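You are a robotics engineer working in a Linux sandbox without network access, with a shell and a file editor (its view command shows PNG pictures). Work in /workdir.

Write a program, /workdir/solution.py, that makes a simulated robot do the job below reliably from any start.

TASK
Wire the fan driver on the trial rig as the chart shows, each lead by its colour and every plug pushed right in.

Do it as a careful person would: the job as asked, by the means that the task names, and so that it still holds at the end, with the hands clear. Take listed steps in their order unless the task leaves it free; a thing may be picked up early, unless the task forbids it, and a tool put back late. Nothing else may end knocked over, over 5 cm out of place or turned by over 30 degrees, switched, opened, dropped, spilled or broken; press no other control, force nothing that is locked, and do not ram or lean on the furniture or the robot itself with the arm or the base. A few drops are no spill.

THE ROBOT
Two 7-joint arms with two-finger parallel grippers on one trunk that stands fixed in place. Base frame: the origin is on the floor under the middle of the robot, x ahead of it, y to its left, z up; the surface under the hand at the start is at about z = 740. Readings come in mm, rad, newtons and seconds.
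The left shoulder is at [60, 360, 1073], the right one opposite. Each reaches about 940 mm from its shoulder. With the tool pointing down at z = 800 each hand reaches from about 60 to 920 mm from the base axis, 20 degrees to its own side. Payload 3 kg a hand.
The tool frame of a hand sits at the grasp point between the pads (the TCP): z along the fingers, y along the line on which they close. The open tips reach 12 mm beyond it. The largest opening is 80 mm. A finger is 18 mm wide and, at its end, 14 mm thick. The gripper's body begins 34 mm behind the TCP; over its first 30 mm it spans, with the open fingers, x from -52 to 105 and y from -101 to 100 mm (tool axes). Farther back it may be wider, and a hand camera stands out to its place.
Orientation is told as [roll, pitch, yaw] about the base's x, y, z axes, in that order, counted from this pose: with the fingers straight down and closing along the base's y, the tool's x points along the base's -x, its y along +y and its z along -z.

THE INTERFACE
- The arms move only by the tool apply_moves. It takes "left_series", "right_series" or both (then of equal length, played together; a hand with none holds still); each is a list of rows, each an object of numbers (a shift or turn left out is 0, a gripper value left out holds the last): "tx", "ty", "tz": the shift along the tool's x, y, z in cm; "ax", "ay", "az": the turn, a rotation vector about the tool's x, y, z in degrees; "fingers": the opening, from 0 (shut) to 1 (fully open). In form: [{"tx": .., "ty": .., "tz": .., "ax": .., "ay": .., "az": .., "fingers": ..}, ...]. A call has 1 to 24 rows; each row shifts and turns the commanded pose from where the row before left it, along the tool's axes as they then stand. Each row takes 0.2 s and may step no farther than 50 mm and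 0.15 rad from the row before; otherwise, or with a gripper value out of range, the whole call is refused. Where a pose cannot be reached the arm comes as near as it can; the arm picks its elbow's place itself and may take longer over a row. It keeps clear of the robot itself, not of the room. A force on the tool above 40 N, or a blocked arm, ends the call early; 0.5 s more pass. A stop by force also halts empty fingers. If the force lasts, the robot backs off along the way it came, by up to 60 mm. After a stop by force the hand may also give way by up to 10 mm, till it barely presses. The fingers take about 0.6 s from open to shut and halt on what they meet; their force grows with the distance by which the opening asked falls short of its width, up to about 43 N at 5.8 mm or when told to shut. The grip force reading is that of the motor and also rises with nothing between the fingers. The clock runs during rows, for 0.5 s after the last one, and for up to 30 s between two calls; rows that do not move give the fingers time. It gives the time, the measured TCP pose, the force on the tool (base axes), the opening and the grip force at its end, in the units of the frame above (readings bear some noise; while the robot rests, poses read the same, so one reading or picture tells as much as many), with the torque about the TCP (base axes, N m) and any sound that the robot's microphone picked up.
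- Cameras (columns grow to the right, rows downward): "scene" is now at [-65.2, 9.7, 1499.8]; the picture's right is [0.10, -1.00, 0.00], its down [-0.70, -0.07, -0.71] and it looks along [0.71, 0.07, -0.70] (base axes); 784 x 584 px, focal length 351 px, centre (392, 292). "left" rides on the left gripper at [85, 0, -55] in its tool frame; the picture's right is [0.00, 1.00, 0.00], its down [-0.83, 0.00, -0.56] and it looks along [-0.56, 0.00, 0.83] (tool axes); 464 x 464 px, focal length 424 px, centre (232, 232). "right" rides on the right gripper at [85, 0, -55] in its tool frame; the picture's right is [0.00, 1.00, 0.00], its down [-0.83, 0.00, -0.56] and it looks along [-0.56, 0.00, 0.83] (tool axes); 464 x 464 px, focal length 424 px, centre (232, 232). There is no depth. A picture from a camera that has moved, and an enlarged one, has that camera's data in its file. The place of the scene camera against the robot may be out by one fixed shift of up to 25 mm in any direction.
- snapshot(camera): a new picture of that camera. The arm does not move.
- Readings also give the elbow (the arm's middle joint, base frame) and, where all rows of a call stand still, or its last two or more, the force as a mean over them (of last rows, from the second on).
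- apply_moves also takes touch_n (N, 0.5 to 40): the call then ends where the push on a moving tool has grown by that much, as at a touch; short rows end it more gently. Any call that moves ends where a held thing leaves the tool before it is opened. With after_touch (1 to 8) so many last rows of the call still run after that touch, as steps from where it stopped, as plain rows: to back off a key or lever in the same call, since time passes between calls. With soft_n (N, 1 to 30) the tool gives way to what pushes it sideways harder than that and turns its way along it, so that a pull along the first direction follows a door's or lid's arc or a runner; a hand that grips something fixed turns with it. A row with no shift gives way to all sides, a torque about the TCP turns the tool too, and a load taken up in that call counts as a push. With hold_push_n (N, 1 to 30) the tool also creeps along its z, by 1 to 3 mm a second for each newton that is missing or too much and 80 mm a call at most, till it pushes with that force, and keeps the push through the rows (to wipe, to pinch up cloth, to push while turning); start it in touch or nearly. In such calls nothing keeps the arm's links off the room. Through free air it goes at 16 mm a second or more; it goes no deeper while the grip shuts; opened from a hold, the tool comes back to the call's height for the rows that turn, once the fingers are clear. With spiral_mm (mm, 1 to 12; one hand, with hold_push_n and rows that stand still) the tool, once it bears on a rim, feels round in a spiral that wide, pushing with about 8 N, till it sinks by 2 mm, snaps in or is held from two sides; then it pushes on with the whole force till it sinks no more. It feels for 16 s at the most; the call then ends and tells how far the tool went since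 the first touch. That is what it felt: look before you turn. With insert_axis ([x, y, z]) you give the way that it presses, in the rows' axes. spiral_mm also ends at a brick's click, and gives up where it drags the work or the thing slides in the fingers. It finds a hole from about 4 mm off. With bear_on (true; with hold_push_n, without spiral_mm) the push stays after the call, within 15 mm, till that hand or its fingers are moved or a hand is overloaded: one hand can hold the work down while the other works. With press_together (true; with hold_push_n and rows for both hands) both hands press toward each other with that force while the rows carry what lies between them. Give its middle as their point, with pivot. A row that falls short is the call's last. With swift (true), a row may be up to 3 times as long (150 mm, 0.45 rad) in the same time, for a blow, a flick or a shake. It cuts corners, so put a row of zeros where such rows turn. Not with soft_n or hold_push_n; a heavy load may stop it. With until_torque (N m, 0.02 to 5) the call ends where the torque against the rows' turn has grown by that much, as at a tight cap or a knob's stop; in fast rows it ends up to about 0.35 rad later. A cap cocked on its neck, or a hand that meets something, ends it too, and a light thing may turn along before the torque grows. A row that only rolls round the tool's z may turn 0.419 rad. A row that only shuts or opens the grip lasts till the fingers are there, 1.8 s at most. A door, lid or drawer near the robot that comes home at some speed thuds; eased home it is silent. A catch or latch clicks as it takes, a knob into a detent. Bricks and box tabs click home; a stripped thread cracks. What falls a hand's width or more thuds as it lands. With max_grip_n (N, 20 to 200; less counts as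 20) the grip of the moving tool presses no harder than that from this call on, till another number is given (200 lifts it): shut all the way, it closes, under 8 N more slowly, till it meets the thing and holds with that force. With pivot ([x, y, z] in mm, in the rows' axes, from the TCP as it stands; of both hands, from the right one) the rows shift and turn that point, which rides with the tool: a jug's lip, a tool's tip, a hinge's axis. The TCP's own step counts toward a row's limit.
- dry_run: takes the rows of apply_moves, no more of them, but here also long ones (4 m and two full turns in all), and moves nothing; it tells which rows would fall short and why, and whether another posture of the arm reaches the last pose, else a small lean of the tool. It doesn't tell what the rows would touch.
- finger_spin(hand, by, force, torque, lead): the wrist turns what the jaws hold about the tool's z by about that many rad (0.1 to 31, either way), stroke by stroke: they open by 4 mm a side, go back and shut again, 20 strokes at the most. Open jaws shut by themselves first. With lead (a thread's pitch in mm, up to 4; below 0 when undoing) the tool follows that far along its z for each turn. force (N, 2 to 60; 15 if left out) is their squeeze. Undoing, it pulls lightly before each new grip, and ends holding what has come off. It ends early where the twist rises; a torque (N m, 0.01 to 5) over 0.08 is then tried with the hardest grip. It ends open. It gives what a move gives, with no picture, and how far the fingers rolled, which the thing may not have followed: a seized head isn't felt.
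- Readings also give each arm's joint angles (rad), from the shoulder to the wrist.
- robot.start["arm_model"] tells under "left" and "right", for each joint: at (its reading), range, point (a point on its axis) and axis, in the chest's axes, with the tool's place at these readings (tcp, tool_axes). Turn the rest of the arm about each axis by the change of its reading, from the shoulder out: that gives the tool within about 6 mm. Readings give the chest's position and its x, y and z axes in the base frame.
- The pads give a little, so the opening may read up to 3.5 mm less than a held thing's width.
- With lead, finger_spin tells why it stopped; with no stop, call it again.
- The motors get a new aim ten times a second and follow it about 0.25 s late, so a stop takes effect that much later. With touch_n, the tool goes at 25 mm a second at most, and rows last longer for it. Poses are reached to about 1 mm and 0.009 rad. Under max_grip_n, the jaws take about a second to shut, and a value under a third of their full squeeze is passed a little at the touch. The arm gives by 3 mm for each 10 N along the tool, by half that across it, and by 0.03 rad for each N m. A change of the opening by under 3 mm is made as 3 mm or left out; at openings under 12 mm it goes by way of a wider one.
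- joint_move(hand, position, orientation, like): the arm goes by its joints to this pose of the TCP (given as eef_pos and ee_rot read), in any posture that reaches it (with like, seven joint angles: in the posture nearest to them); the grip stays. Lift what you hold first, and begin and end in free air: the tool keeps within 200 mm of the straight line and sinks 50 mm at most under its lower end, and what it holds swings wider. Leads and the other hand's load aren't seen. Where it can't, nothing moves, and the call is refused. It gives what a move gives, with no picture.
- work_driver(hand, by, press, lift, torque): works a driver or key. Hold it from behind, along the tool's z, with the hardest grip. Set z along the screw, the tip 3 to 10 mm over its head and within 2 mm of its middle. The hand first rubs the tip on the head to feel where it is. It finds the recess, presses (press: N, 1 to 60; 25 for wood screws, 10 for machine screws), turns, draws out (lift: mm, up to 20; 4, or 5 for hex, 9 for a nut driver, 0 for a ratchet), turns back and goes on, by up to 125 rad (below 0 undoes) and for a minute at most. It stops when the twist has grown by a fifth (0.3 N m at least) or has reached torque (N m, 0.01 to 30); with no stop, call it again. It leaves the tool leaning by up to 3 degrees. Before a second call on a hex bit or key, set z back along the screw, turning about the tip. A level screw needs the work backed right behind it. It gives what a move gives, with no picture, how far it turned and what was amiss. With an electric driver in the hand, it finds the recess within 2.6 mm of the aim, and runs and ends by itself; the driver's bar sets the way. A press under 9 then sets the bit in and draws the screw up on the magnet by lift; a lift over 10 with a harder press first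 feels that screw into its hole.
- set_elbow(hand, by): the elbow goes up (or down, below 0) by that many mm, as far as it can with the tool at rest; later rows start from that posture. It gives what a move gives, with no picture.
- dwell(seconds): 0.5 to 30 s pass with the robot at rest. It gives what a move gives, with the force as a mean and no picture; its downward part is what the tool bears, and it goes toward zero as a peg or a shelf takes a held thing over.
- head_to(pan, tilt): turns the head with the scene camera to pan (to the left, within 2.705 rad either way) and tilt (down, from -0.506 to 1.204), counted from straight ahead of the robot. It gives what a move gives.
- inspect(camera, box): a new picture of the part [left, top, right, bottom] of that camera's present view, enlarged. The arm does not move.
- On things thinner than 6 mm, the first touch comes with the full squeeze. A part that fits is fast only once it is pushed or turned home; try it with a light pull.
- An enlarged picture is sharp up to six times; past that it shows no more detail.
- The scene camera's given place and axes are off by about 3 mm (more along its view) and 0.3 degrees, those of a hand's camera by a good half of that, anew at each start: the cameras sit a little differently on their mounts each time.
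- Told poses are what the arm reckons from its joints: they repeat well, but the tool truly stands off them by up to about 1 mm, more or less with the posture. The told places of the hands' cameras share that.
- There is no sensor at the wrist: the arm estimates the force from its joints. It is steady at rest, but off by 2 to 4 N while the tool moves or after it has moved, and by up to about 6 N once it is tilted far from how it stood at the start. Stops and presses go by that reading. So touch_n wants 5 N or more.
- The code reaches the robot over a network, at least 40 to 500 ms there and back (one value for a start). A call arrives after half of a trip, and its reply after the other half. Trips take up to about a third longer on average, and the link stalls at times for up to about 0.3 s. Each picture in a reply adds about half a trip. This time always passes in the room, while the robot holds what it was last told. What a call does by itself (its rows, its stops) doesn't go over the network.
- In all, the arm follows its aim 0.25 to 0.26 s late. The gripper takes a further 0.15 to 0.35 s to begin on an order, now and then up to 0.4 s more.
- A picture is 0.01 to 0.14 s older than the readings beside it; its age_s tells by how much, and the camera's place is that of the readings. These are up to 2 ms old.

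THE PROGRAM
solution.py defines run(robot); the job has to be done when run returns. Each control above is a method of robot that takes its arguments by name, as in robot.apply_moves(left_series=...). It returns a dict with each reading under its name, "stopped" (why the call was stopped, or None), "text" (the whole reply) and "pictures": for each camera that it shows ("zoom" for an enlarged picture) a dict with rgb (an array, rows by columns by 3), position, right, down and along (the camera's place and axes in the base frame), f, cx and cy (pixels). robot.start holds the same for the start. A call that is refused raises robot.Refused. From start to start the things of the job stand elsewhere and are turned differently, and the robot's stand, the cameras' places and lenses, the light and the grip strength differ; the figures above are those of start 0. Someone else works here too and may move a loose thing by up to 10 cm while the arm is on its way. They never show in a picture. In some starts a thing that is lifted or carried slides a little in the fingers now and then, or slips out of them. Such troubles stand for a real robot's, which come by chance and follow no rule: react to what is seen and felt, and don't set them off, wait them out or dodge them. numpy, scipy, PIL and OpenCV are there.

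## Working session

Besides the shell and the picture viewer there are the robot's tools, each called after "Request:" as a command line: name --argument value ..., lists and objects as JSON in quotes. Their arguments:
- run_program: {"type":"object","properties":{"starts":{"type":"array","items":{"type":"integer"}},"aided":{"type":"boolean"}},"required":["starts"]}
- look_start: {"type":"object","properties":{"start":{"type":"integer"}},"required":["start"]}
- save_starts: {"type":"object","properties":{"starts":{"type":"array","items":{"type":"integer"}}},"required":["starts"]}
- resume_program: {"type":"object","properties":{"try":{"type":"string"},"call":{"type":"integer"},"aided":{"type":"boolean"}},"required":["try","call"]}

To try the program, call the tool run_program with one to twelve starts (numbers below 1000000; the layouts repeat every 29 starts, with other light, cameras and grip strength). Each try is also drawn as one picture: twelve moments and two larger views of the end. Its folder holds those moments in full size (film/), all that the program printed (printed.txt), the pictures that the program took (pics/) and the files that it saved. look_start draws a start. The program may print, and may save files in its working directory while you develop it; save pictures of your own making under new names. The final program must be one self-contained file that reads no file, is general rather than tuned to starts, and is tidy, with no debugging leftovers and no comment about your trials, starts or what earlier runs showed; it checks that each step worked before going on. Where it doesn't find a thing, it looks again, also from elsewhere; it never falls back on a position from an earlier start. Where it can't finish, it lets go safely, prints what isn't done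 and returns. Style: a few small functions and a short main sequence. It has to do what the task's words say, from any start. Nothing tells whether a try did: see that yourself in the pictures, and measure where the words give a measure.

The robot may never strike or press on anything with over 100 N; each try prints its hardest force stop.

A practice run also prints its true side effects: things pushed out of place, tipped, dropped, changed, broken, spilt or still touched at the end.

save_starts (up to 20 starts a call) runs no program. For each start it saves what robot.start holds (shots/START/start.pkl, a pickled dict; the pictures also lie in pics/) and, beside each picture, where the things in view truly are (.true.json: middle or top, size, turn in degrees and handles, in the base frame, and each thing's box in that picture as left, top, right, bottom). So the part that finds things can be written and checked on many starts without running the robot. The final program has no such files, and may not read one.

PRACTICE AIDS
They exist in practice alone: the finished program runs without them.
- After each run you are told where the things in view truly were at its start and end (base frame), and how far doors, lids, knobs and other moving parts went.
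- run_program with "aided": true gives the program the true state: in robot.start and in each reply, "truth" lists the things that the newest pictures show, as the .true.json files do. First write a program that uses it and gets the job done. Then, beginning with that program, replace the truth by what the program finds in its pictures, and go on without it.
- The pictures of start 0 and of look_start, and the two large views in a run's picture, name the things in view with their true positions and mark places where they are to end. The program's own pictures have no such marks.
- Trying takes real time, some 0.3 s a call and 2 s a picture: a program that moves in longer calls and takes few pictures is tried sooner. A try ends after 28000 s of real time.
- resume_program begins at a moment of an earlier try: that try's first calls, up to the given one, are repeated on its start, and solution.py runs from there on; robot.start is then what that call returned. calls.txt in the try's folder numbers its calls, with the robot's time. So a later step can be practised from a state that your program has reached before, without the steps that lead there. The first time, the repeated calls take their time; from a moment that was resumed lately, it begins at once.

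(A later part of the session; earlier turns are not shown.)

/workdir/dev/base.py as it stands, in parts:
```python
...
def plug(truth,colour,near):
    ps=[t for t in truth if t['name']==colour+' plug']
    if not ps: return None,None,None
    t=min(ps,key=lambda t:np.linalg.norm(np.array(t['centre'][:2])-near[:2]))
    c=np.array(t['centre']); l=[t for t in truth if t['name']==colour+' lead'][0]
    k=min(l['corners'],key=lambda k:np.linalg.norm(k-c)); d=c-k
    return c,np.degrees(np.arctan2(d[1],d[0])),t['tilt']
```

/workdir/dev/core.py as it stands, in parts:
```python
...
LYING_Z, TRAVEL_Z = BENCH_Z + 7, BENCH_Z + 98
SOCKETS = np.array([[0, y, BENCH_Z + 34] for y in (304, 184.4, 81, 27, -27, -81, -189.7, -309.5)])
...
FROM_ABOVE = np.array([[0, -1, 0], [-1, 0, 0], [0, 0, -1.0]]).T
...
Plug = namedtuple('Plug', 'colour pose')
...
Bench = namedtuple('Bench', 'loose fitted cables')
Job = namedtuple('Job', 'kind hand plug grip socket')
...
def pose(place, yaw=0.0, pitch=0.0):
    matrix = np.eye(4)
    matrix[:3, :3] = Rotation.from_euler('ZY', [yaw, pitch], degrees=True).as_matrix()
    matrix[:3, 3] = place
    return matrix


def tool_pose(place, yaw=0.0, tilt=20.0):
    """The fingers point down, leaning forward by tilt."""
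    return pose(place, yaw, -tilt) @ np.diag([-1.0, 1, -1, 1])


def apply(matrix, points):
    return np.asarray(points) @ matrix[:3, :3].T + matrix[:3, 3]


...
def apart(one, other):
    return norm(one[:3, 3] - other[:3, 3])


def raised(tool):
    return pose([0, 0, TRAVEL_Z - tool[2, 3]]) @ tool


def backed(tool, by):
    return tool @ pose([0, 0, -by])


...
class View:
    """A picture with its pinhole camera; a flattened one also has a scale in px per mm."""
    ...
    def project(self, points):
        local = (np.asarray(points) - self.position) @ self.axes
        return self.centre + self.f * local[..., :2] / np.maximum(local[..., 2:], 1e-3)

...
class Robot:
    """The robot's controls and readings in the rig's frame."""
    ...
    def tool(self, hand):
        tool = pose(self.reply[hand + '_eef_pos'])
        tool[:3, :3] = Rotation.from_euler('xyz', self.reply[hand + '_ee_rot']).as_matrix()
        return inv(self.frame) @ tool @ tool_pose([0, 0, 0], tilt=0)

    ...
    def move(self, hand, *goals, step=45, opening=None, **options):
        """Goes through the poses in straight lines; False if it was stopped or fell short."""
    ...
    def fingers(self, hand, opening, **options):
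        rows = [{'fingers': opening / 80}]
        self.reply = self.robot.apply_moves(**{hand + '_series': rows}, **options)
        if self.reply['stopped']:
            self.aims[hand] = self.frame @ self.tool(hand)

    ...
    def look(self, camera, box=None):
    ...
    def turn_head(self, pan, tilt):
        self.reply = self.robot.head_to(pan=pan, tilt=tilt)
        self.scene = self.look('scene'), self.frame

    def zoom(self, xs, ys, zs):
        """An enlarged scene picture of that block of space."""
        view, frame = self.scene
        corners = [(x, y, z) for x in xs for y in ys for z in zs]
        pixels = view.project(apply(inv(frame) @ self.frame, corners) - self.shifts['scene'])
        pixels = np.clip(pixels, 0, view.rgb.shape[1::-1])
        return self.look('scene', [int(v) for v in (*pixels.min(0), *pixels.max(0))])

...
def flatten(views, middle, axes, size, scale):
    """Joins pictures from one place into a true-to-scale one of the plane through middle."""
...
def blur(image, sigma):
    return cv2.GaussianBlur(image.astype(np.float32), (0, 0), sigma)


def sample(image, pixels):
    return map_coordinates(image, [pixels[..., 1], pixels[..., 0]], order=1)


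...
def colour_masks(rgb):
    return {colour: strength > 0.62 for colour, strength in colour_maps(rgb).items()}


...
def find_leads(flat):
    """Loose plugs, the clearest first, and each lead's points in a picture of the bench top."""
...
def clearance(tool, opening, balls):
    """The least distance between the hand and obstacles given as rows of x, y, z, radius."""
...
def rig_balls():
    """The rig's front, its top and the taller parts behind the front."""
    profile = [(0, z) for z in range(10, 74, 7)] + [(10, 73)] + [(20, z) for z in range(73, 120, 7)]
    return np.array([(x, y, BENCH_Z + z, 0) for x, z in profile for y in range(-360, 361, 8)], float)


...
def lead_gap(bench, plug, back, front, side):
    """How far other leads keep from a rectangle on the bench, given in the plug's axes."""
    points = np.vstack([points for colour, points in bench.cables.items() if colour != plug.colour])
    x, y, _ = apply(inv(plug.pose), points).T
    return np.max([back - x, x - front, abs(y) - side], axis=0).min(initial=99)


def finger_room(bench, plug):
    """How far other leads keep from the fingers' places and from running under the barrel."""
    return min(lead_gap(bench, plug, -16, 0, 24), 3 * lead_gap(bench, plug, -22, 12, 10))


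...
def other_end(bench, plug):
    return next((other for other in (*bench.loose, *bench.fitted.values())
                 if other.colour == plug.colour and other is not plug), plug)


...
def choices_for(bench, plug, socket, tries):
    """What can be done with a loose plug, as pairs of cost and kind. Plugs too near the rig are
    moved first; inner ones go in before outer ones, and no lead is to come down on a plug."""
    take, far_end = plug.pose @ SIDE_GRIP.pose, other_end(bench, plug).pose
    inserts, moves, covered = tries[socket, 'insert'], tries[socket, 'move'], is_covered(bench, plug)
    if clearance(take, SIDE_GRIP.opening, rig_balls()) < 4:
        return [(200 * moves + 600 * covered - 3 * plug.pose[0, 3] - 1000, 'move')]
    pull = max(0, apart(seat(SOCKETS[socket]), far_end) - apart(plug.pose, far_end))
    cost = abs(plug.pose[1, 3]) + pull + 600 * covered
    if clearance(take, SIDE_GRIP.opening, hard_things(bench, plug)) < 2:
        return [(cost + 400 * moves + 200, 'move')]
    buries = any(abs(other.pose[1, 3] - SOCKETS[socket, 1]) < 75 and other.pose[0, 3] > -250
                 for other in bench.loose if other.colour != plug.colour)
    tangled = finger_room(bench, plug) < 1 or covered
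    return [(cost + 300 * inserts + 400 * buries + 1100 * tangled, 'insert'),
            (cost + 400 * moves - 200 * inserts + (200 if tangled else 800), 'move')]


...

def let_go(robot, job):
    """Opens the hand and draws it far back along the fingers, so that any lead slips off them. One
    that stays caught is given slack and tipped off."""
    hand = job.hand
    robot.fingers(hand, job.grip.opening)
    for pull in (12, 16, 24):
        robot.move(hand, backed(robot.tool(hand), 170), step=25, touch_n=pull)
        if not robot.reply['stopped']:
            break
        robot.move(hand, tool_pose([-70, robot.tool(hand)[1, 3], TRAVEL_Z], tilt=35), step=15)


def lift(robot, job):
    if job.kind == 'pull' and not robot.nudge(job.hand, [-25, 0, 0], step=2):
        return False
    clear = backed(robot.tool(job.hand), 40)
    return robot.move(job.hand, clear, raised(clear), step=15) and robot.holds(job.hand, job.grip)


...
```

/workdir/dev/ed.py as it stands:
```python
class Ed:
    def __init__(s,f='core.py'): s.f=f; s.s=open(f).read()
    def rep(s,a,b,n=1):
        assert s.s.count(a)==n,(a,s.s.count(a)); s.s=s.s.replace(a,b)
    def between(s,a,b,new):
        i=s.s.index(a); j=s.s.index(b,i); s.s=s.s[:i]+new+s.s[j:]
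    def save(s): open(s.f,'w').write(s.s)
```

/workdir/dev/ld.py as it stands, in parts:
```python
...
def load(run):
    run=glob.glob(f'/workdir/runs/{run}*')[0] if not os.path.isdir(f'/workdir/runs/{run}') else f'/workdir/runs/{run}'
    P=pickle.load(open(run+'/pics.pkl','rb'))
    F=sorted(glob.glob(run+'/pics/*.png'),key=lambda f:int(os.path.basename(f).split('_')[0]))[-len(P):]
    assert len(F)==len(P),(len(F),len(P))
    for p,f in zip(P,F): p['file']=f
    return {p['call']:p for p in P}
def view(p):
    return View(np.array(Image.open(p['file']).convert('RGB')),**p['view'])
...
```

```bash
cd /workdir/dev; cat > t41.py <<'E'
from ld import *
D=pickle.load(open('ins.pkl','rb')); print(len(D))
rows=[]
for d in D:
    loose=[Plug(*p) for p in d['loose']]; b=Bench(loose,{k:Plug(*p) for k,p in d['fitted'].items()},d['cables']); plug=loose[d['plug']]
    after=[Plug(*p) for p in d['after']]
    moved=max([min([apart(p.pose,q.pose) for q in after if q.colour==p.colour] or [999]) for p in loose if p.colour!=plug.colour] or [0])
    g=lambda *a: lead_gap(b,plug,*a)
    rows.append((d['run'],d['call'],moved,g(-16,0,24),g(-22,12,10),g(-24,20,10),g(-24,24,12)))
R=np.array([r[2:] for r in rows])
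for r in rows:
    if r[2]>70 or min(r[5:])<2: print('%s c%d moved %.0f  %.1f %.1f %.1f %.1f'%r)
E
python3 t41.py
```

```text
444
021_start21 c311 moved 13  11.0 8.9 5.3 1.4
023_start2 c151 moved 87  2.1 0.4 0.3 -1.7
023_start3 c150 moved 96  56.8 50.8 48.8 48.8
023_start8 c83 moved 4  2.3 6.1 3.0 1.0
023_start8 c292 moved 33  9.9 3.9 -2.9 -6.9
024_start30 c78 moved 4  1.7 1.3 -2.3 -5.5
024_start32 c87 moved 439  1.4 0.3 0.3 -1.7
024_start32 c180 moved 143  52.8 50.3 48.3 48.3
024_start34 c301 moved 14  2.1 1.0 1.0 -1.0
024_start35 c258 moved 82  59.8 67.8 67.5 65.8
024_start40 c181 moved 11  3.5 -2.5 -4.4 -7.7
024_start41 c170 moved 233  1.9 -4.1 -4.3 -6.9
024_start41 c547 moved 19  1.3 6.2 3.3 0.7
024_start42 c239 moved 156  68.8 62.8 60.8 60.8
024_start47 c199 moved 4  4.5 0.9 0.1 -1.9
024_start52 c132 moved 6  5.1 1.8 -1.9 -5.3
024_start52 c373 moved 0  3.8 5.0 1.4 -0.6
024_start53 c109 moved 135  11.8 3.0 -3.6 -7.4
029_start30 c69 moved 0  2.4 0.4 -1.6 -5.4
029_start32 c125 moved 467  1.3 0.0 0.0 -2.0
029_start32 c223 moved 91  1.1 3.1 1.7 1.1
029_start32 c445 moved 0  -7.9 -9.6 -9.6 -11.6
029_start32 c453 moved 0  -8.0 -9.7 -9.8 -11.7
029_start44 c279 moved 49  2.1 1.7 -0.2 -0.3
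029_start46 c394 moved 120  77.5 83.2 82.9 81.2
029_start51 c156 moved 1  1.3 3.3 1.3 1.3
029_start51 c250 moved 134  7.1 20.1 19.0 18.1
029_start63 c233 moved 8  8.0 0.6 -6.2 -9.9
030_start100 c276 moved 1  1.8 2.0 -1.9 -4.2
030_start102 c240 moved 94  18.6 16.9 16.4 14.9
030_start105 c163 moved 200  5.9 1.0 0.0 -2.0
030_start106 c405 moved 0  -7.9 -9.7 -9.9 -11.9
030_start110 c126 moved 14  2.0 9.1 5.4 1.5
030_start111 c281 moved 212  9.5 3.5 1.5 -0.9
```

```bash
cd /workdir/dev; cat > t42.py <<'E'
from ld import *
D=pickle.load(open('ins.pkl','rb')); cache={}
rows=[]
for d in D:
    if d['run'] not in cache: cache={d['run']:load(d['run'])}
    P=cache[d['run']]
    sc=max(k for k,p in P.items() if k<=d['nxt'] and p['camera']=='scene')
    _,cab=find_leads(flatten([view(P[k]) for k in (sc-2,sc-1,sc)],(-150,0,LYING_Z),FROM_ABOVE,(1260,340),1))
    loose=[Plug(*p) for p in d['loose']]; b=Bench(loose,{k:Plug(*p) for k,p in d['fitted'].items()},d['cables']); plug=loose[d['plug']]
    far=other_end(b,plug).pose; s=SOCKETS[d['socket']]; sg=np.sign(far[1,3]-s[1])
    after=[Plug(*p) for p in d['after']]
    for o in loose:
        if o.colour==plug.colour: continue
        q=min([q for q in after if q.colour==o.colour] or [o],key=lambda q:apart(q.pose,o.pose))
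        B0=Bench([],{}, {plug.colour:d['cables'][plug.colour]}); B1=Bench([],{},{plug.colour:cab[plug.colour]})
        rows.append((o.pose[0,3],(o.pose[1,3]-s[1])*sg,plug.pose[0,3],(plug.pose[1,3]-s[1])*sg,far[0,3],(far[1,3]-s[1])*sg,lead_gap(B0,o,-24,10,2.5),lead_gap(B1,q,-24,10,2.5),lead_gap(B0,o,-16,0,24),lead_gap(B1,q,-16,0,24),apart(q.pose,o.pose)))
np.save('bur.npy',np.array(rows))
E
timeout 570 python3 t42.py; python3 - <<'E'
import numpy as np
np.set_printoptions(precision=0,suppress=True,linewidth=200)
R=np.load('/workdir/dev/bur.npy'); print(len(R))
print('other x,dy | plug x,dy | far x,dy | cov before, after | room before, after | moved')
print(R[(R[:,7]<1)&(R[:,6]>1)])
print('near'); print(R[(R[:,9]<1)&(R[:,8]>1)&(R[:,7]>=1)])
E
```

```text
1317
other x,dy | plug x,dy | far x,dy | cov before, after | room before, after | moved
[[-132.   59. -144. -134.  -13.  277.    8.   -2.   -7.   -8.   10.]
 [-189.  171. -259. -192. -247.  193.   13.    1.    1.   -8.    1.]
 [-130.   91. -121. -229. -164.  188.    3.   -2.   -8.   -8.   17.]
 [-191.   93. -203.   24.  -13.  391.   11.   -2.    7.   -8.    0.]
 [ -10.  329. -241.  262.  -13.  277.   25.   -2.   33.   -8.   52.]
 [-133.   66. -246.  -34.  -13.  265.   72.   -0.   67.   -8.    2.]
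 [-128.  134. -141.   36. -148.  636.    6.   -1.   -8.   -8.   82.]
 [-151.  354. -256.  276. -128.  649.    3.    0.   -7.   -4.   15.]
 [-104.  -77. -219. -239. -122.  180.   29.   -2.   26.   -8.    0.]
 [-192.   74. -222.  -85. -210.  326.   11.    1.   -2.   -8.   39.]
 [-140.   77. -240.   75.  -13.  391.   63.   -2.   50.   -7.    3.]]
near
[[-163.  100. -212.   84.  -13.  391.   39.    6.   18.   -8.    4.]
 [-124.  358. -267.    0. -147.  450.   20.   15.    3.   -0.    0.]
 [-129.  221. -184.  -85. -138.  415.   19.   13.    2.   -7.    1.]
 [-222.  216. -238.  -58. -172.  359.   21.    2.    6.   -8.   15.]
 [-139.  323. -261.   18. -182.  373.   26.   18.    7.   -3.    3.]
 [-123.  263. -243. -232. -179.  245.   38.   18.   17.   -3.    0.]
 [-199.   76. -204. -160. -126.  322.   32.   12.   21.    0.    0.]
 [-209.  396. -233.   84. -128.  660.   20.    6.   23.   -8.   96.]
 [-173.  161. -233.   84. -128.  660.   43.   10.   22.   -8.    4.]
 [-202.   88. -212. -126. -109.  365.   21.    3.    2.   -8.    0.]
 [-195.  170. -203.   24.  -13.  391.   32.    3.   20.   -7.    1.]
 [ -13.  -41. -225.  -64.  -13.  390.   99.    7.   99.    0.    0.]
 [ -17.  -87. -142. -378. -201.   84.   36.    3.   37.   -3.   10.]
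 [-156.  130. -164. -162. -143.  259.   19.    2.   10.   -2.    1.]
 [-157.  239. -258. -144. -151.  440.   14.   15.    2.    0.    3.]
 [-189.  115. -108. -247. -154.  182.   22.    3.    7.   -4.    1.]
 [-205.  290. -203. -209. -239.  392.   24.   20.    3.   -0.    1.]
 [-191.  198. -237.    6.  -13.  390.   38.    1.   23.   -6.    8.]
 [-191.  245. -202.  -11. -166.  462.   31.    3.   21.   -1.   13.]
 [-184.  103. -233.  -66.  -13.  390.   47.    5.   30.   -8.   14.]
 [-155.  219. -120. -211. -121.  301.   19.   12.    2.   -7.    0.]
 [-196.   76. -246. -150. -126.  297.   31.    7.   18.   -7.    0.]
 [-151.  233. -174.   47.  -13.  163.    6.    2.    4.   -8.   65.]
 [-190.  148. -190. -172. -138.  248.   55.    3.   35.   -7.    0.]
 [-154.   99. -212.   86.  -13.  390.   47.   15.   25.   -5.    0.]
 [ -99.  177. -268.  -46. -178.  374.   16.    5.   13.    1.    1.]
 [-187.   73. -114.  118.  -13.  391.   49.   16.   34.    1.    0.]
 [-218.  293. -168.   14. -213.  497.   54.   12.   41.    1.    1.]
 [-182.  188. -128.  -66. -107.  417.   26.   15.   12.   -4.    2.]
 [-111.    4. -209.   54.  -13.  277.   71.    6.   52.   -1.    0.]
 [-190.   24. -252.  -63.  -13.  265.    7.    8.    1.    0.    1.]
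 [-126.  177. -212. -179. -166.  320.   26.   21.   13.    0.    0.]
 [-161.  -82. -118. -268. -241.  321.    3.    2.    3.   -8.    7.]
 [-131.   77. -131. -128. -131.  289.    2.    4.   10.   -8.    9.]
 [-145.   80. -221.  -66.  -13.  163.    7.    6.   15.   -1.    1.]
 [-149.  251. -199.  -76. -133.  335.   22.   11.    3.   -8.    1.]
 [-209.   79. -134. -157.  -13.  162.   45.   17.   23.   -3.    0.]
 [-226.  337. -278.   40. -237.  472.   28.    6.   19.   -8.    6.]
 [-140.  109. -278.   40. -237.  472.   63.    7.   52.   -3.    1.]]
```

```bash
cd /workdir/dev; cat resume.py; grep RIG ../runs/030_start105/log.txt; grep -l thud ../runs/*/log.txt | tr '\n' ' '; grep -h -B8 thud ../runs/02[3-9]*/log.txt | grep -e JOB -e thud | cut -c1-140
```

```text
# usage: python3 resume.py RUN  -> writes ../solution.py that skips locate_rig, using that run's calibration
import sys,re,pickle,numpy as np
run='/workdir/runs/'+sys.argv[1]
P=pickle.load(open(run+'/pics.pkl','rb')); log=open(run+'/log.txt').read()
frame=P[-1]['frame']
scene=[float(v) for v in re.search(r'RIG True.*shift \[([^]]*)\]',log).group(1).split()]
z=[float(m.split()[2]) for m in re.findall(r'sight \[([^]]*)\]',log[:log.index('RIG True')])][-2:]
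extra=f'''
def locate_rig(robot):
    robot.frame = np.array({frame.tolist()})
    robot.shifts = dict(scene=np.array({scene}), left=np.array([0, 0, {-z[0]}]), right=np.array([0, 0, {-z[1]}]))
    robot.turn_head(0, 0.85)
    return True
'''
open('/workdir/solution.py','w').write(open('core.py').read()+extra+open('hooks.py').read())
  29.8 c21   RIG True (760.8 1.8 0.0 y0 p-0.0) shift [ -3.7  -5.  -16.5]
../runs/013_start6/log.txt ../runs/017_start10/log.txt ../runs/019_start20/log.txt ../runs/021_start20/log.txt ../runs/030_start105/log.txt ../runs/030_start107/log.txt 
```

```bash
cd /workdir/dev; for r in 030_start107 021_start20; do grep -B14 -A3 thud ../runs/$r/log.txt | cut -c1-190; echo; done
```

```text
 572.6 c370    close (-223.5 38.0 750.2 y53 p16.0) true [-223.7   38.2  752. ] t64
 581.7 c375    take True gap 13.0 z 759.8
 583.6 c376    lift True gap 13.0
 597.6 c391    sight [ 0.5 -1.  -0.2]
 597.6 c391    held (-0.0 -1.3 1.9 y-0 p11.0) score 1.03 true [-51.6 -13.6 832. ] t79 vs [-51.2 -14.5 831.6]
 610.1 c403     !! apply_moves heard snap stop None
 613.2 c405    push (True, True) [-36.1 -26.7 779.1] -32.8/-1,1,-1 -29.3/-1,1,-1 -27.6/1,0,-2 -25.2/5,4,-1 -23.6/11,5,0 -21.7/12,3,-1 -19.2/13,1,-1* -19.2/22,4,1 -19.2/2,-1,-3 end [-19.2 -26
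 613.2 c405    plug_in True
 629.4 c412  SURVEY r(-146 -107 y-91) | in 0:-0.3,0.4 1:-0.5,0.0 2:-0.2,-0.3 4:-0.1,0.0 5:-0.1,0.0 6:-0.3,-0.0 7:-0.2,0.0
 629.4 c413  JOB ('right', 'red', '(-146.3 -107.2 747.0 y-91 p0.0)', 'socket', None, ' TOP0', 'room -1')
 635.5 c416    close (-145.9 -105.9 747.0 y-91 p0.0) true [-145.6 -106.7  747. ] t89
 643.8 c421    take True gap 12.4 z 756.5
 645.7 c422    lift True gap 12.4
 653.9 c426    laid (-213.0 -62.6 749.6 y-80 p-0.0) gap 12.4
 662.8 c429     !! apply_moves heard thud stop None
 667.7 c433  SURVEY r(-247 -33 y-160) | in 0:-0.4,-0.6 1:-0.5,0.0 2:0.5,-0.9 4:0.3,0.5 5:-0.0,0.3 6:0.4,0.8 7:-0.0,0.1
 667.7 c434     dry right_series right hand would fall short: row 4, 5, 6 (row 4: joint 2, 7 at its end (1 is at the shoulder); short by 79.0 mm and 0.436 rad; another posture of the 
 667.7 c435  JOB ('left', 'red', '(-247.1 -32.6 747.0 y-160 p0.0)', 'socket', 3, ' insert', 'room 20')

 441.7 c353    lift True gap 12.5
 448.3 c359    sight [ 0.3 -0.  -0.2]
 448.3 c359    held (0.0 -1.8 -1.4 y0 p-1.6) score 1.06 true [-55.4  52.3 830. ] t90 vs [-53.6  50.7 829.3]
 458.7 c371     !! apply_moves heard snap stop None
 461.3 c373    push (True, True) [-34.2  82.4 784. ] -31.9/-1,1,-0 -28.9/-2,2,0 -26.4/1,1,-1 -24.6/3,2,-0 -23.6/9,1,1 -22.2/14,3,1 -19.1/14,3,0* -17.6/19,2,1 -17.7/-6,-3,-6 end [-17.7  82.8 
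 461.3 c373    plug_in True
 474.4 c380  SURVEY b(-140 93 y67) | in 0:-0.3,0.1 1:-0.7,0.1 2:-0.1,-0.0 3:-0.0,-0.0 5:-0.5,0.2 6:-0.4,-0.1 7:-0.6,-0.1
 474.4 c382  JOB ('left', 'blue', '(-139.7 92.9 747.0 y67 p-0.0)', 'socket', None, ' PIN1', 'room -7 COVERED')
 480.5 c385    close (-143.2 95.3 747.0 y66 p-0.0) true [-141.2   94.6  747. ] t90
 486.1 c388    take True gap 4.0 z 756.0
 487.9 c389    lift True gap 4.0
 487.9 c391     !! apply_moves heard None stop stopped in row 6 (left hand): the force on the tool passed its limit at 60 N (the readings are from after the stop); the commanded pose is n
 490.7 c391     off left [51.7 56.2 56.9] ang 7.5 F [ 3.9  6.4 -2.5]
 490.7 c391    laid (-184.3 59.7 823.5 y78 p-1.0) gap 4.0
 490.7 c392     !! apply_moves heard thud stop None
 492.7 c393     !! apply_moves heard None stop stopped in row 4 (left hand): the force on the tool passed its limit at 63 N (the readings are from after the stop); the commanded pose is n
 495.1 c393     off left [  17.7    9.5 -139.4] ang 1.3 F [ 8.2  4.8 -5.1]
 495.1 c394     !! apply_moves heard None stop stopped in row 3 (left hand): the force on the tool passed its limit at 55 N (the readings are from after the stop); the commanded pose is n
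```

```bash
cd /workdir; sed -n 424,431p runs/030_start107/calls.txt; cat dev/core.py > solution.py; cat >> solution.py <<'E'

def run(robot):
    robot = Robot(robot)
    hand = 'right'
    robot.look(hand)
    robot.turn_head(robot.reply['head pan, tilt'][0] if 'head pan, tilt' in robot.reply else 0, 0.85)
    t = robot.tool(hand)[:3, 3]
    robot.zoom((t[0] - 120, t[0] + 120), (t[1] - 150, t[1] + 150), (740, t[2] + 40))
    print(t)
    robot.look('left')
E
```

```text
424 650.1 s apply_moves
425 651.8 s apply_moves
426 653.9 s apply_moves
427 655.2 s apply_moves
428 662.8 s apply_moves
429 665.9 s apply_moves
430 667.7 s joint_move
431 667.9 s inspect
```

Request:
resume_program --try "030_start107" --call 428

```text
start 107: the program ran to its end; ended at 668 s after 7 calls; force stops 0; side effects: tr red lead b is still touched; tr red lead is still touched; picture: runs/031_start107/film.png
truly, at the start (base frame, mm): red lead middle [650.0, 107.0, 743.0]; red plug middle [659.0, 364.0, 747.0], turned 177.0 degrees; red plug middle [642.0, -149.0, 747.0], turned -1.0 degrees; blue lead middle [600.0, -119.0, 743.0]; blue plug middle [600.0, 97.0, 747.0], turned 172.0 degrees; blue plug middle [600.0, -336.0, 747.0], turned 5.0 degrees; green lead middle [555.0, 106.0, 743.0]; green plug middle [604.0, 352.0, 747.0], turned 168.0 degrees; green plug middle [525.0, -143.0, 747.0], turned -2.0 degrees; yellow lead middle [499.0, -139.0, 743.0]; yellow plug middle [433.0, 154.0, 747.0], turned 13.0 degrees; yellow plug middle [563.0, -434.0, 747.0], turned -168.0 degrees
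truly, at the end (base frame, mm): red lead middle [594.0, 99.0, 840.0]; red plug middle [696.0, 304.0, 774.0], turned 98.0 degrees; red plug middle [488.0, -73.0, 907.0], turned -102.0 degrees; blue lead middle [612.0, -72.0, 818.0]; blue plug middle [696.0, -27.0, 774.0], turned -90.0 degrees; blue plug middle [696.0, -190.0, 774.0], turned -90.0 degrees; green lead middle [599.0, 58.0, 818.0]; green plug middle [696.0, 185.0, 774.0], turned 2.0 degrees; yellow lead middle [595.0, -103.0, 817.0]; yellow plug middle [696.0, 81.0, 774.0], turned -90.0 degrees; yellow plug middle [696.0, -310.0, 774.0], turned -91.0 degrees
[495.4 -62.8 929. ]
```

Request:
resume_program --try "030_start105" --call 216

```text
start 105: the program ran to its end; ended at 370 s after 7 calls; force stops 0; side effects: tr yellow lead is still touched; picture: runs/032_start105/film.png
truly, at the start (base frame, mm): red lead middle [678.0, 94.0, 743.0]; red plug middle [671.0, 350.0, 747.0], turned -179.0 degrees; red plug middle [687.0, -163.0, 747.0], turned 3.0 degrees; blue lead middle [635.0, -95.0, 744.0]; blue plug middle [692.0, 112.0, 747.0], turned -23.0 degrees; blue plug middle [580.0, -303.0, 747.0], turned -167.0 degrees; green lead middle [609.0, -72.0, 744.0]; green plug middle [590.0, 178.0, 747.0], turned -177.0 degrees; green plug middle [654.0, -317.0, 747.0], turned 9.0 degrees; yellow lead middle [606.0, -97.0, 742.0]; yellow plug middle [632.0, 203.0, 747.0], turned -5.0 degrees; yellow plug middle [579.0, -397.0, 747.0], turned 174.0 degrees
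truly, at the end (base frame, mm): red lead middle [621.0, 56.0, 756.0]; red plug middle [609.0, 261.0, 747.0], turned -7.0 degrees; red plug middle [746.0, 27.0, 774.0], turned 87.0 degrees; blue lead middle [636.0, -110.0, 767.0]; blue plug middle [746.0, -27.0, 774.0], turned -87.0 degrees; blue plug middle [746.0, -189.0, 775.0], turned -89.0 degrees; green lead middle [634.0, -69.0, 753.0]; green plug middle [581.0, 172.0, 747.0], turned 20.0 degrees; green plug middle [650.0, -316.0, 747.0], turned -173.0 degrees; yellow lead middle [597.0, -88.0, 858.0]; yellow plug middle [628.0, 137.0, 747.0], turned 169.0 degrees; yellow plug middle [603.0, -218.0, 863.0], turned -36.0 degrees
[ 586.5 -166.2  980.7]
```

```bash
cd /workdir; ls runs/031_start107/pics runs/032_start105/pics | grep png; python3 - <<'E'
import glob,cv2,numpy as np
from PIL import Image
rows=[]
for r in ('031_start107','032_start105'):
    F=sorted(glob.glob(f'runs/{r}/pics/*.png'))[-4:]
    rows.append(np.hstack([cv2.resize(np.array(Image.open(f).convert('RGB')),(464,464)) for f in (F[0],F[2])]))
Image.fromarray(np.vstack(rows)).save('dev/a.png')
E
```

```text
480_right.png
482_scene.png
483_zoom.png
485_left.png
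255_right.png
257_scene.png
258_zoom.png
260_left.png
```

View /workdir/dev/a.png

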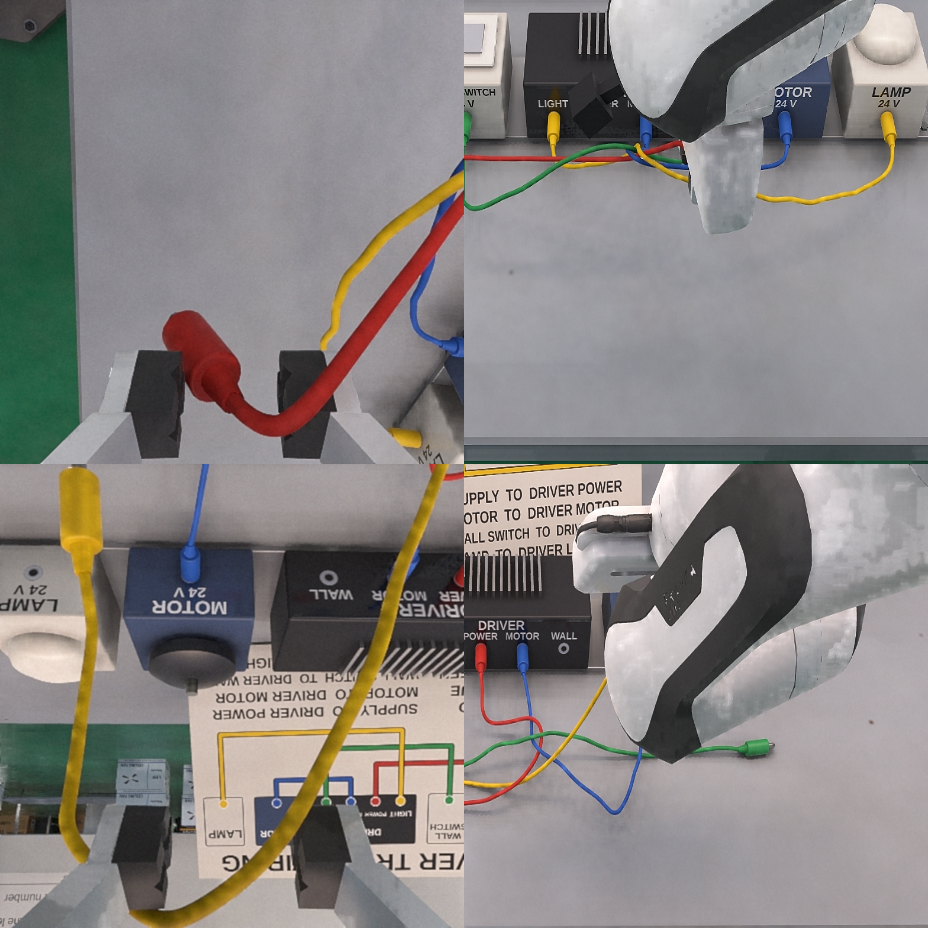

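```bash
cd /workdir/dev; python3 - <<'E'
from ed import Ed
e=Ed('core.py')
e.rep("3 * lead_gap(bench, plug, -22, 12, 10))","3 * lead_gap(bench, plug, -24, 24, 12))")
e.rep('''    buries = any(abs(other.pose[1, 3] - SOCKETS[socket, 1]) < 75 and other.pose[0, 3] > -250
                 for other in bench.loose if other.colour != plug.colour)
''','''    y, inward = SOCKETS[socket, 1], np.sign(far_end[1, 3] - SOCKETS[socket, 1])
    buries = any(-70 < inward * (other.pose[1, 3] - y) < 135 and other.pose[0, 3] > -225
                 for other in bench.loose if other.colour != plug.colour)
''')
e.rep('''    """Opens the hand and draws it far back along the fingers, so that any lead slips off them. One
    that stays caught is given slack and tipped off."""
    hand = job.hand
    robot.fingers(hand, job.grip.opening)
    for pull''','''    """Opens the hand, then opens it wide just above the plug and draws it far back along the fingers,
    so that nothing stays on them. A lead that is still caught is given slack and tipped off."""
    hand = job.hand
    robot.fingers(hand, job.grip.opening)
    if job.kind != 'drag':
        robot.move(hand, backed(robot.tool(hand), 22), step=8, touch_n=10)
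    if clearance(robot.tool(hand), 75, rig_balls()) > 0:
        robot.fingers(hand, 75)
    for pull''')
e.rep("backed(robot.tool(hand), 170), step=25","backed(robot.tool(hand), 150), step=25")
e.save()
E
cat > exp.py <<'E'
import sys,pickle
run,kind,grip=sys.argv[1:4]
P=pickle.load(open(f'/workdir/runs/{run}/pics.pkl','rb'))
open('/workdir/solution.py','w').write(open('/workdir/dev/core.py').read()+f'''
def run(robot):
    robot = Robot(robot)
    robot.frame = np.array({P[-1]['frame'].tolist()})
    let_go(robot, Job('{kind}', 'right', None, {grip}, None))
    print(robot.tool('right')[:3, 3], robot.reply['stopped'], robot.reply['right_finger_gap'])
    robot.look('right')
''')
E
python3 exp.py 030_start107 move 'TOP_GRIPS[0]'
```

```text
(no output)
```

Request:
resume_program --try "030_start107" --call 426

```text
start 107: the program ran to its end; ended at 667 s after 6 calls; force stops 0; side effects: none; picture: runs/033_start107/film.png
truly, at the start (base frame, mm): red lead middle [650.0, 107.0, 743.0]; red plug middle [659.0, 364.0, 747.0], turned 177.0 degrees; red plug middle [642.0, -149.0, 747.0], turned -1.0 degrees; blue lead middle [600.0, -119.0, 743.0]; blue plug middle [600.0, 97.0, 747.0], turned 172.0 degrees; blue plug middle [600.0, -336.0, 747.0], turned 5.0 degrees; green lead middle [555.0, 106.0, 743.0]; green plug middle [604.0, 352.0, 747.0], turned 168.0 degrees; green plug middle [525.0, -143.0, 747.0], turned -2.0 degrees; yellow lead middle [499.0, -139.0, 743.0]; yellow plug middle [433.0, 154.0, 747.0], turned 13.0 degrees; yellow plug middle [563.0, -434.0, 747.0], turned -168.0 degrees
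truly, at the end (base frame, mm): red lead middle [586.0, 114.0, 754.0]; red plug middle [696.0, 305.0, 774.0], turned 89.0 degrees; red plug middle [508.0, -98.0, 752.0], turned -77.0 degrees; blue lead middle [596.0, -88.0, 758.0]; blue plug middle [696.0, -27.0, 774.0], turned -90.0 degrees; blue plug middle [696.0, -190.0, 774.0], turned -95.0 degrees; green lead middle [585.0, 57.0, 753.0]; green plug middle [696.0, 185.0, 774.0], turned 3.0 degrees; yellow lead middle [575.0, -126.0, 753.0]; yellow plug middle [696.0, 81.0, 774.0], turned -89.0 degrees; yellow plug middle [696.0, -310.0, 774.0], turned -92.0 degrees
[-212.38778133  -62.74629273  931.6       ] None 75.3
```

```bash
cd /workdir/dev; python3 exp.py 030_start105 drag 'LEAD_GRIPS[0]'
```

```text
(no output)
```

Request:
resume_program --try "030_start105" --call 212

```text
start 105: the program ran to its end; ended at 368 s after 7 calls; force stops 0; side effects: none; picture: runs/034_start105/film.png
truly, at the start (base frame, mm): red lead middle [678.0, 94.0, 743.0]; red plug middle [671.0, 350.0, 747.0], turned -179.0 degrees; red plug middle [687.0, -163.0, 747.0], turned 3.0 degrees; blue lead middle [635.0, -95.0, 744.0]; blue plug middle [692.0, 112.0, 747.0], turned -23.0 degrees; blue plug middle [580.0, -303.0, 747.0], turned -167.0 degrees; green lead middle [609.0, -72.0, 744.0]; green plug middle [590.0, 178.0, 747.0], turned -177.0 degrees; green plug middle [654.0, -317.0, 747.0], turned 9.0 degrees; yellow lead middle [606.0, -97.0, 742.0]; yellow plug middle [632.0, 203.0, 747.0], turned -5.0 degrees; yellow plug middle [579.0, -397.0, 747.0], turned 174.0 degrees
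truly, at the end (base frame, mm): red lead middle [625.0, 56.0, 751.0]; red plug middle [609.0, 263.0, 747.0], turned -174.0 degrees; red plug middle [746.0, 27.0, 774.0], turned 87.0 degrees; blue lead middle [636.0, -111.0, 759.0]; blue plug middle [746.0, -28.0, 774.0], turned -94.0 degrees; blue plug middle [746.0, -189.0, 775.0], turned -88.0 degrees; green lead middle [643.0, -71.0, 752.0]; green plug middle [583.0, 164.0, 747.0], turned 27.0 degrees; green plug middle [649.0, -318.0, 747.0], turned -173.0 degrees; yellow lead middle [584.0, -74.0, 745.0]; yellow plug middle [631.0, 206.0, 747.0], turned 1.0 degrees; yellow plug middle [670.0, -266.0, 749.0], turned -88.0 degrees
[-159.25879583 -169.56728601  964.        ] None 74.5
```

```bash
cd /workdir/dev; python3 - <<'E'
from ed import Ed
e=Ed('core.py')
s=open('core.py').read()
a=s.index('def let_go'); b=s.index('def lift(')
s=s[:a]+'''def is_snagged(robot, hand):
    """Whether a lead or a plug shows in front of the finger pads."""
    view, half = robot.look(hand), robot.reply[hand + '_finger_gap'] / 2
    pads = [(9, side * (half + y), z) for side in (1, -1) for y in (3, 6, 9) for z in range(-12, 9, 2)]
    leads = blur(sum(colour_masks(view.rgb).values()), 2)
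    return sample(leads, view.project(apply(robot.tool(hand), pads))).max() > 0.7


def shed(robot, hand):
    """Gives slack to a lead that hangs on a finger and tips it off, low over the bench."""
    low = tool_pose([-110, robot.tool(hand)[1, 3], TRAVEL_Z - 25])
    rolled = [low @ pose([0, 0, 0], 90, roll) @ pose([0, 0, 0], -90) for roll in (40, -40)]
    robot.move(hand, raised(low), low, *rolled, low, step=15)


def let_go(robot, job):
    """Opens the hand, opens it wide just above the plug and draws it far back along the fingers."""
    hand = job.hand
    robot.fingers(hand, job.grip.opening)
    robot.move(hand, backed(robot.tool(hand), 22), step=8, touch_n=10)
    if clearance(robot.tool(hand), 75, rig_balls()) > 0:
        robot.fingers(hand, 75)
    for pull in (12, 16, 24):
        robot.move(hand, backed(robot.tool(hand), 150), step=25, touch_n=pull)
        if not robot.reply['stopped'] and not is_snagged(robot, hand):
            break
        shed(robot, hand)


'''+s[b:]
open('core.py','w').write(s)
E
cat > exp2.py <<'E'
import sys,pickle
run=sys.argv[1]
P=pickle.load(open(f'/workdir/runs/{run}/pics.pkl','rb'))
open('/workdir/solution.py','w').write(open('/workdir/dev/core.py').read()+f'''
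def run(robot):
    robot = Robot(robot)
    robot.frame = np.array({P[-1]['frame'].tolist()})
    hand = 'right'
    print('snag', is_snagged(robot, hand))
    robot.fingers(hand, 75)
    for k in range(3):
        s = is_snagged(robot, hand); print('snag', s)
        if not s: break
        shed(robot, hand); print(robot.reply['stopped'], robot.reply.get('heard'), robot.tool(hand)[:3, 3])
        robot.move(hand, backed(robot.tool(hand), 150), step=25, touch_n=12); print(robot.reply['stopped'], robot.reply.get('heard'))
''')
E
python3 exp2.py 030_start105
```

```text
(no output)
```

Request:
resume_program --try "030_start105" --call 216

```text
start 105: the program ran to its end; ended at 370 s after 5 calls; force stops 0; side effects: tr yellow lead is still touched; picture: runs/035_start105/film.png
truly, at the start (base frame, mm): red lead middle [678.0, 94.0, 743.0]; red plug middle [671.0, 350.0, 747.0], turned -179.0 degrees; red plug middle [687.0, -163.0, 747.0], turned 3.0 degrees; blue lead middle [635.0, -95.0, 744.0]; blue plug middle [692.0, 112.0, 747.0], turned -23.0 degrees; blue plug middle [580.0, -303.0, 747.0], turned -167.0 degrees; green lead middle [609.0, -72.0, 744.0]; green plug middle [590.0, 178.0, 747.0], turned -177.0 degrees; green plug middle [654.0, -317.0, 747.0], turned 9.0 degrees; yellow lead middle [606.0, -97.0, 742.0]; yellow plug middle [632.0, 203.0, 747.0], turned -5.0 degrees; yellow plug middle [579.0, -397.0, 747.0], turned 174.0 degrees
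truly, at the end (base frame, mm): red lead middle [620.0, 56.0, 756.0]; red plug middle [609.0, 261.0, 747.0], turned -9.0 degrees; red plug middle [746.0, 27.0, 774.0], turned 87.0 degrees; blue lead middle [636.0, -110.0, 767.0]; blue plug middle [746.0, -27.0, 774.0], turned -87.0 degrees; blue plug middle [746.0, -189.0, 775.0], turned -89.0 degrees; green lead middle [634.0, -69.0, 754.0]; green plug middle [580.0, 172.0, 747.0], turned 18.0 degrees; green plug middle [650.0, -316.0, 747.0], turned -173.0 degrees; yellow lead middle [595.0, -103.0, 861.0]; yellow plug middle [626.0, 126.0, 747.0], turned 165.0 degrees; yellow plug middle [605.0, -240.0, 863.0], turned -38.0 degrees
snag True
snag False
```

```bash
cd /workdir; python3 - <<'E'
import glob,cv2,json,numpy as np,sys
sys.path.insert(0,'dev')
from core import *
from PIL import Image
F=sorted(glob.glob('runs/035_start105/pics/*right.png'))[-2:]
ims=[]
for f,half in zip(F,(15,37.5)):
    im=np.array(Image.open(f).convert('RGB'))
    v=View(im,np.array([85,0,-55.]),np.array([[0,1,0],[-.83,0,-.56],[-.56,0,.83]]).T,424,np.array([231.5,231.5]))
    pads=[(9, side * (half + y), z) for side in (1, -1) for y in (3, 6, 9) for z in range(-12, 9, 2)]
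    for p in v.project(pads): cv2.circle(im,tuple(int(x) for x in p),1,(255,0,255),-1)
    ims.append(im)
Image.fromarray(np.hstack(ims)).save('dev/a.png')
E
```

```text
(no output)
```

View /workdir/dev/a.png

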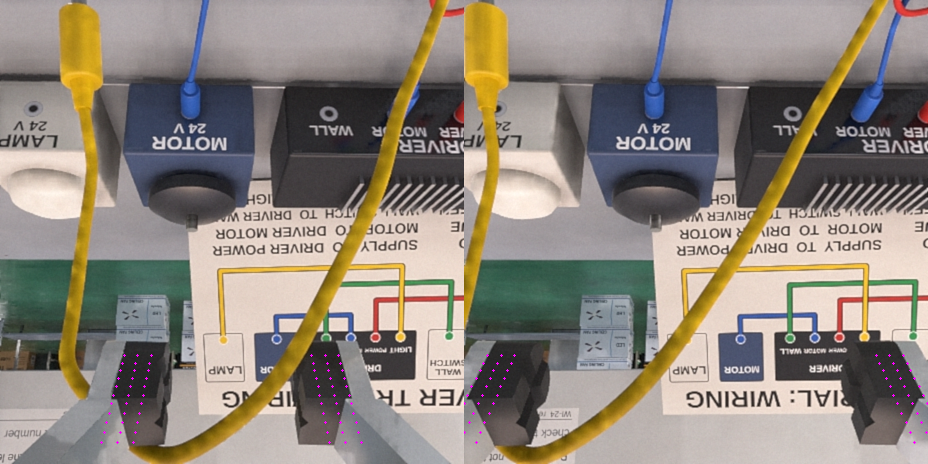

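```bash
cd /workdir/dev; cat > t43.py <<'E'
from ld import *
def score(rgb):
    best=0
    for m in colour_masks(rgb[-110:]).values():
        best=max(best,(blur(m,4)-1.0*blur(m,20))[-40:-10].max(1).min())
    return best
for f in sorted(glob.glob('/workdir/runs/035_start105/pics/*right.png'))[-2:]+sorted(glob.glob('/workdir/runs/031_start107/pics/*right.png'))[-1:]+sorted(glob.glob('/workdir/runs/03[34]_start*/pics/*right.png'))[-1:]:
    print(f[-28:],round(score(np.array(Image.open(f).convert('RGB'))),2))
S=[]
for run in sorted(os.listdir('/workdir/runs')):
    if run[:3] not in ('029','030'): continue
    P=load(run)
    for c,p in P.items():
        if p['camera']!='scene' and p['box'] is None: S.append((score(view(p).rgb),run,c))
S.sort(reverse=True); print(len(S),[(round(float(s),2),r[4:],c) for s,r,c in S[:12]])
E
python3 t43.py
```

```text
_start105/pics/255_right.png 0.5
_start105/pics/258_right.png 0.51
_start107/pics/480_right.png 0.19
_start105/pics/256_right.png 0
446 [(0.61, 'start59', 256), (0.57, 'start103', 146), (0.55, 'start104', 208), (0.53, 'start44', 396), (0.52, 'start37', 333), (0.52, 'start44', 112), (0.52, 'start46', 361), (0.51, 'start106', 108), (0.51, 'start111', 110), (0.51, 'start100', 126), (0.51, 'start44', 206), (0.51, 'start111', 225)]
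```

```bash
cd /workdir/dev; python3 - <<'E'
from ld import *
ims=[]
for r,c in (('029_start59',256),('030_start103',146),('030_start104',208),('029_start44',396),('029_start37',333),('029_start44',112),('029_start46',361),('030_start106',108)):
    ims.append(cv2.resize(view(load(r)[c]).rgb,(300,300)))
Image.fromarray(np.vstack([np.hstack(ims[:4]),np.hstack(ims[4:])])).save('a.png')
E
```

```text
(no output)
```

View /workdir/dev/a.png

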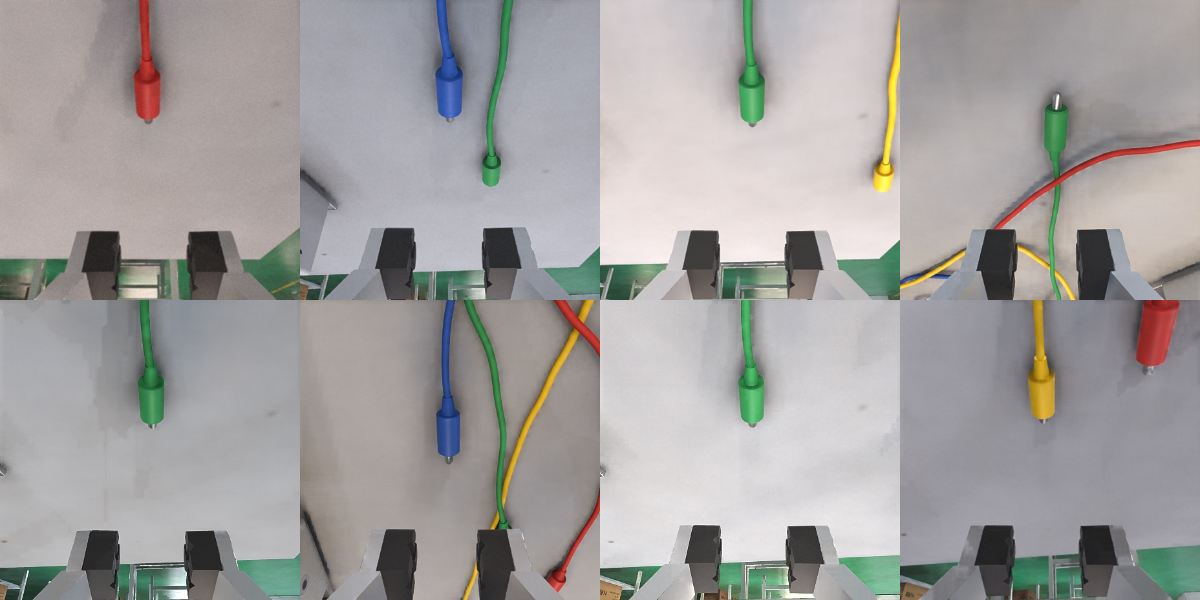

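```bash
cd /workdir/dev; python3 - <<'E'
s=open('core.py').read()
a=s.index('def is_snagged'); b=s.index('def shed(')
s=s[:a]+s[b:]
s=s.replace("if not robot.reply['stopped'] and not is_snagged(robot, hand):","if not robot.reply['stopped']:")
open('core.py','w').write(s)
E
cat > exp2.py <<'E'
import sys,pickle
run=sys.argv[1]
P=pickle.load(open(f'/workdir/runs/{run}/pics.pkl','rb'))
open('/workdir/solution.py','w').write(open('/workdir/dev/core.py').read()+f'''
def run(robot):
    robot = Robot(robot)
    robot.frame = np.array({P[-1]['frame'].tolist()})
    hand = 'right'
    robot.fingers(hand, 75)
    shed(robot, hand); print(robot.reply['stopped'], robot.reply.get('heard'), robot.tool(hand)[:3, 3])
    robot.move(hand, backed(robot.tool(hand), 150), step=25, touch_n=12); print(robot.reply['stopped'], robot.reply.get('heard'))
''')
E
python3 exp2.py 030_start105
```

```text
(no output)
```

Request:
resume_program --try "030_start105" --call 216

```text
start 105: the program ran to its end; ended at 381 s after 4 calls; force stops 0; side effects: none; picture: runs/036_start105/film.png
truly, at the start (base frame, mm): red lead middle [678.0, 94.0, 743.0]; red plug middle [671.0, 350.0, 747.0], turned -179.0 degrees; red plug middle [687.0, -163.0, 747.0], turned 3.0 degrees; blue lead middle [635.0, -95.0, 744.0]; blue plug middle [692.0, 112.0, 747.0], turned -23.0 degrees; blue plug middle [580.0, -303.0, 747.0], turned -167.0 degrees; green lead middle [609.0, -72.0, 744.0]; green plug middle [590.0, 178.0, 747.0], turned -177.0 degrees; green plug middle [654.0, -317.0, 747.0], turned 9.0 degrees; yellow lead middle [606.0, -97.0, 742.0]; yellow plug middle [632.0, 203.0, 747.0], turned -5.0 degrees; yellow plug middle [579.0, -397.0, 747.0], turned 174.0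 degrees
truly, at the end (base frame, mm): red lead middle [620.0, 56.0, 751.0]; red plug middle [608.0, 261.0, 747.0], turned 173.0 degrees; red plug middle [746.0, 27.0, 774.0], turned 87.0 degrees; blue lead middle [636.0, -110.0, 758.0]; blue plug middle [746.0, -27.0, 774.0], turned -86.0 degrees; blue plug middle [746.0, -189.0, 774.0], turned -89.0 degrees; green lead middle [633.0, -68.0, 750.0]; green plug middle [579.0, 175.0, 747.0], turned 15.0 degrees; green plug middle [651.0, -317.0, 747.0], turned -175.0 degrees; yellow lead middle [586.0, -142.0, 744.0]; yellow plug middle [621.0, 127.0, 747.0], turned -12.0 degrees; yellow plug middle [684.0, -214.0, 748.0], turned -28.0 degrees
None None [-109.94578324 -166.25567171  814.2       ]
None None
```

```bash
cd /workdir; sed -i 's/low = tool_pose(\[-110, robot.tool/low = tool_pose([-100, robot.tool/' dev/core.py; grep -E ' c2(4[2-9]|[56][0-9]|7[0-3]) ' runs/030_start105/log.txt | cut -c1-260; echo; grep -B8 'plug_in False' runs/030_start107/log.txt | cut -c1-260; echo;  grep -E ' c3(3[8-9]|[45][0-9]|6[0-9]) ' runs/030_start105/log.txt | cut -c1-200
```

```text
 399.2 c242  JOB ('left', 'red', '(-152.2 248.9 747.0 y77 p-0.0)', 'socket', 0, ' insert', 'room 49')
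 404.1 c245    close (-156.1 250.4 747.0 y77 p-0.0) true [-152.9  247.8  747. ] t90
 412.8 c250    take True gap 12.9 z 756.0
 414.7 c251    lift True gap 12.9
 433.1 c269    sight [ 3.3  2.3 -1.2]
 433.1 c269    held (0.0 3.5 -2.9 y-0 p-3.7) score 1.04 true [-53.7 290.4 828. ] t93 vs [-51.8 294.3 827.6]
 433.1 c269    plug_in False
 442.1 c273    laid (-128.5 250.1 750.2 y85 p-0.2) gap 12.5

 667.7 c433  SURVEY r(-247 -33 y-160) | in 0:-0.4,-0.6 1:-0.5,0.0 2:0.5,-0.9 4:0.3,0.5 5:-0.0,0.3 6:0.4,0.8 7:-0.0,0.1
 667.7 c434     dry right_series right hand would fall short: row 4, 5, 6 (row 4: joint 2, 7 at its end (1 is at the shoulder); short by 79.0 mm and 0.436 rad; another posture of the 
 667.7 c435  JOB ('left', 'red', '(-247.1 -32.6 747.0 y-160 p0.0)', 'socket', 3, ' insert', 'room 20')
 675.8 c438    close (-250.7 -30.1 747.0 y-146 p0.0) true [-249.6  -32.8  752. ] t63
 684.2 c443    take True gap 13.0 z 755.4
 686.3 c444    lift True gap 13.0
 694.8 c450    sight [ 0.  -0.7 -0.2]
 694.8 c450    held (-0.0 -1.3 4.4 y0 p22.4) score 1.01 true [-51.6  -1.6 834. ] t67 vs [-52.7  -2.4 833.6]
 694.8 c450    plug_in False

 549.2 c338  JOB ('left', 'green', '(-236.6 139.2 747.0 y62 p-0.0)', 'socket', 1, ' insert', 'room 17')
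 556.0 c341    close (-240.5 141.6 747.0 y62 p-0.0) true [-238.3  138.1  747. ] t90
 564.3 c346    take True gap 12.9 z 755.1
 566.4 c347    lift True gap 12.9
 584.0 c365    sight None
 584.0 c365    plug_in False
 597.0 c369    laid (-235.7 124.0 750.0 y85 p0.1) gap 12.9
```

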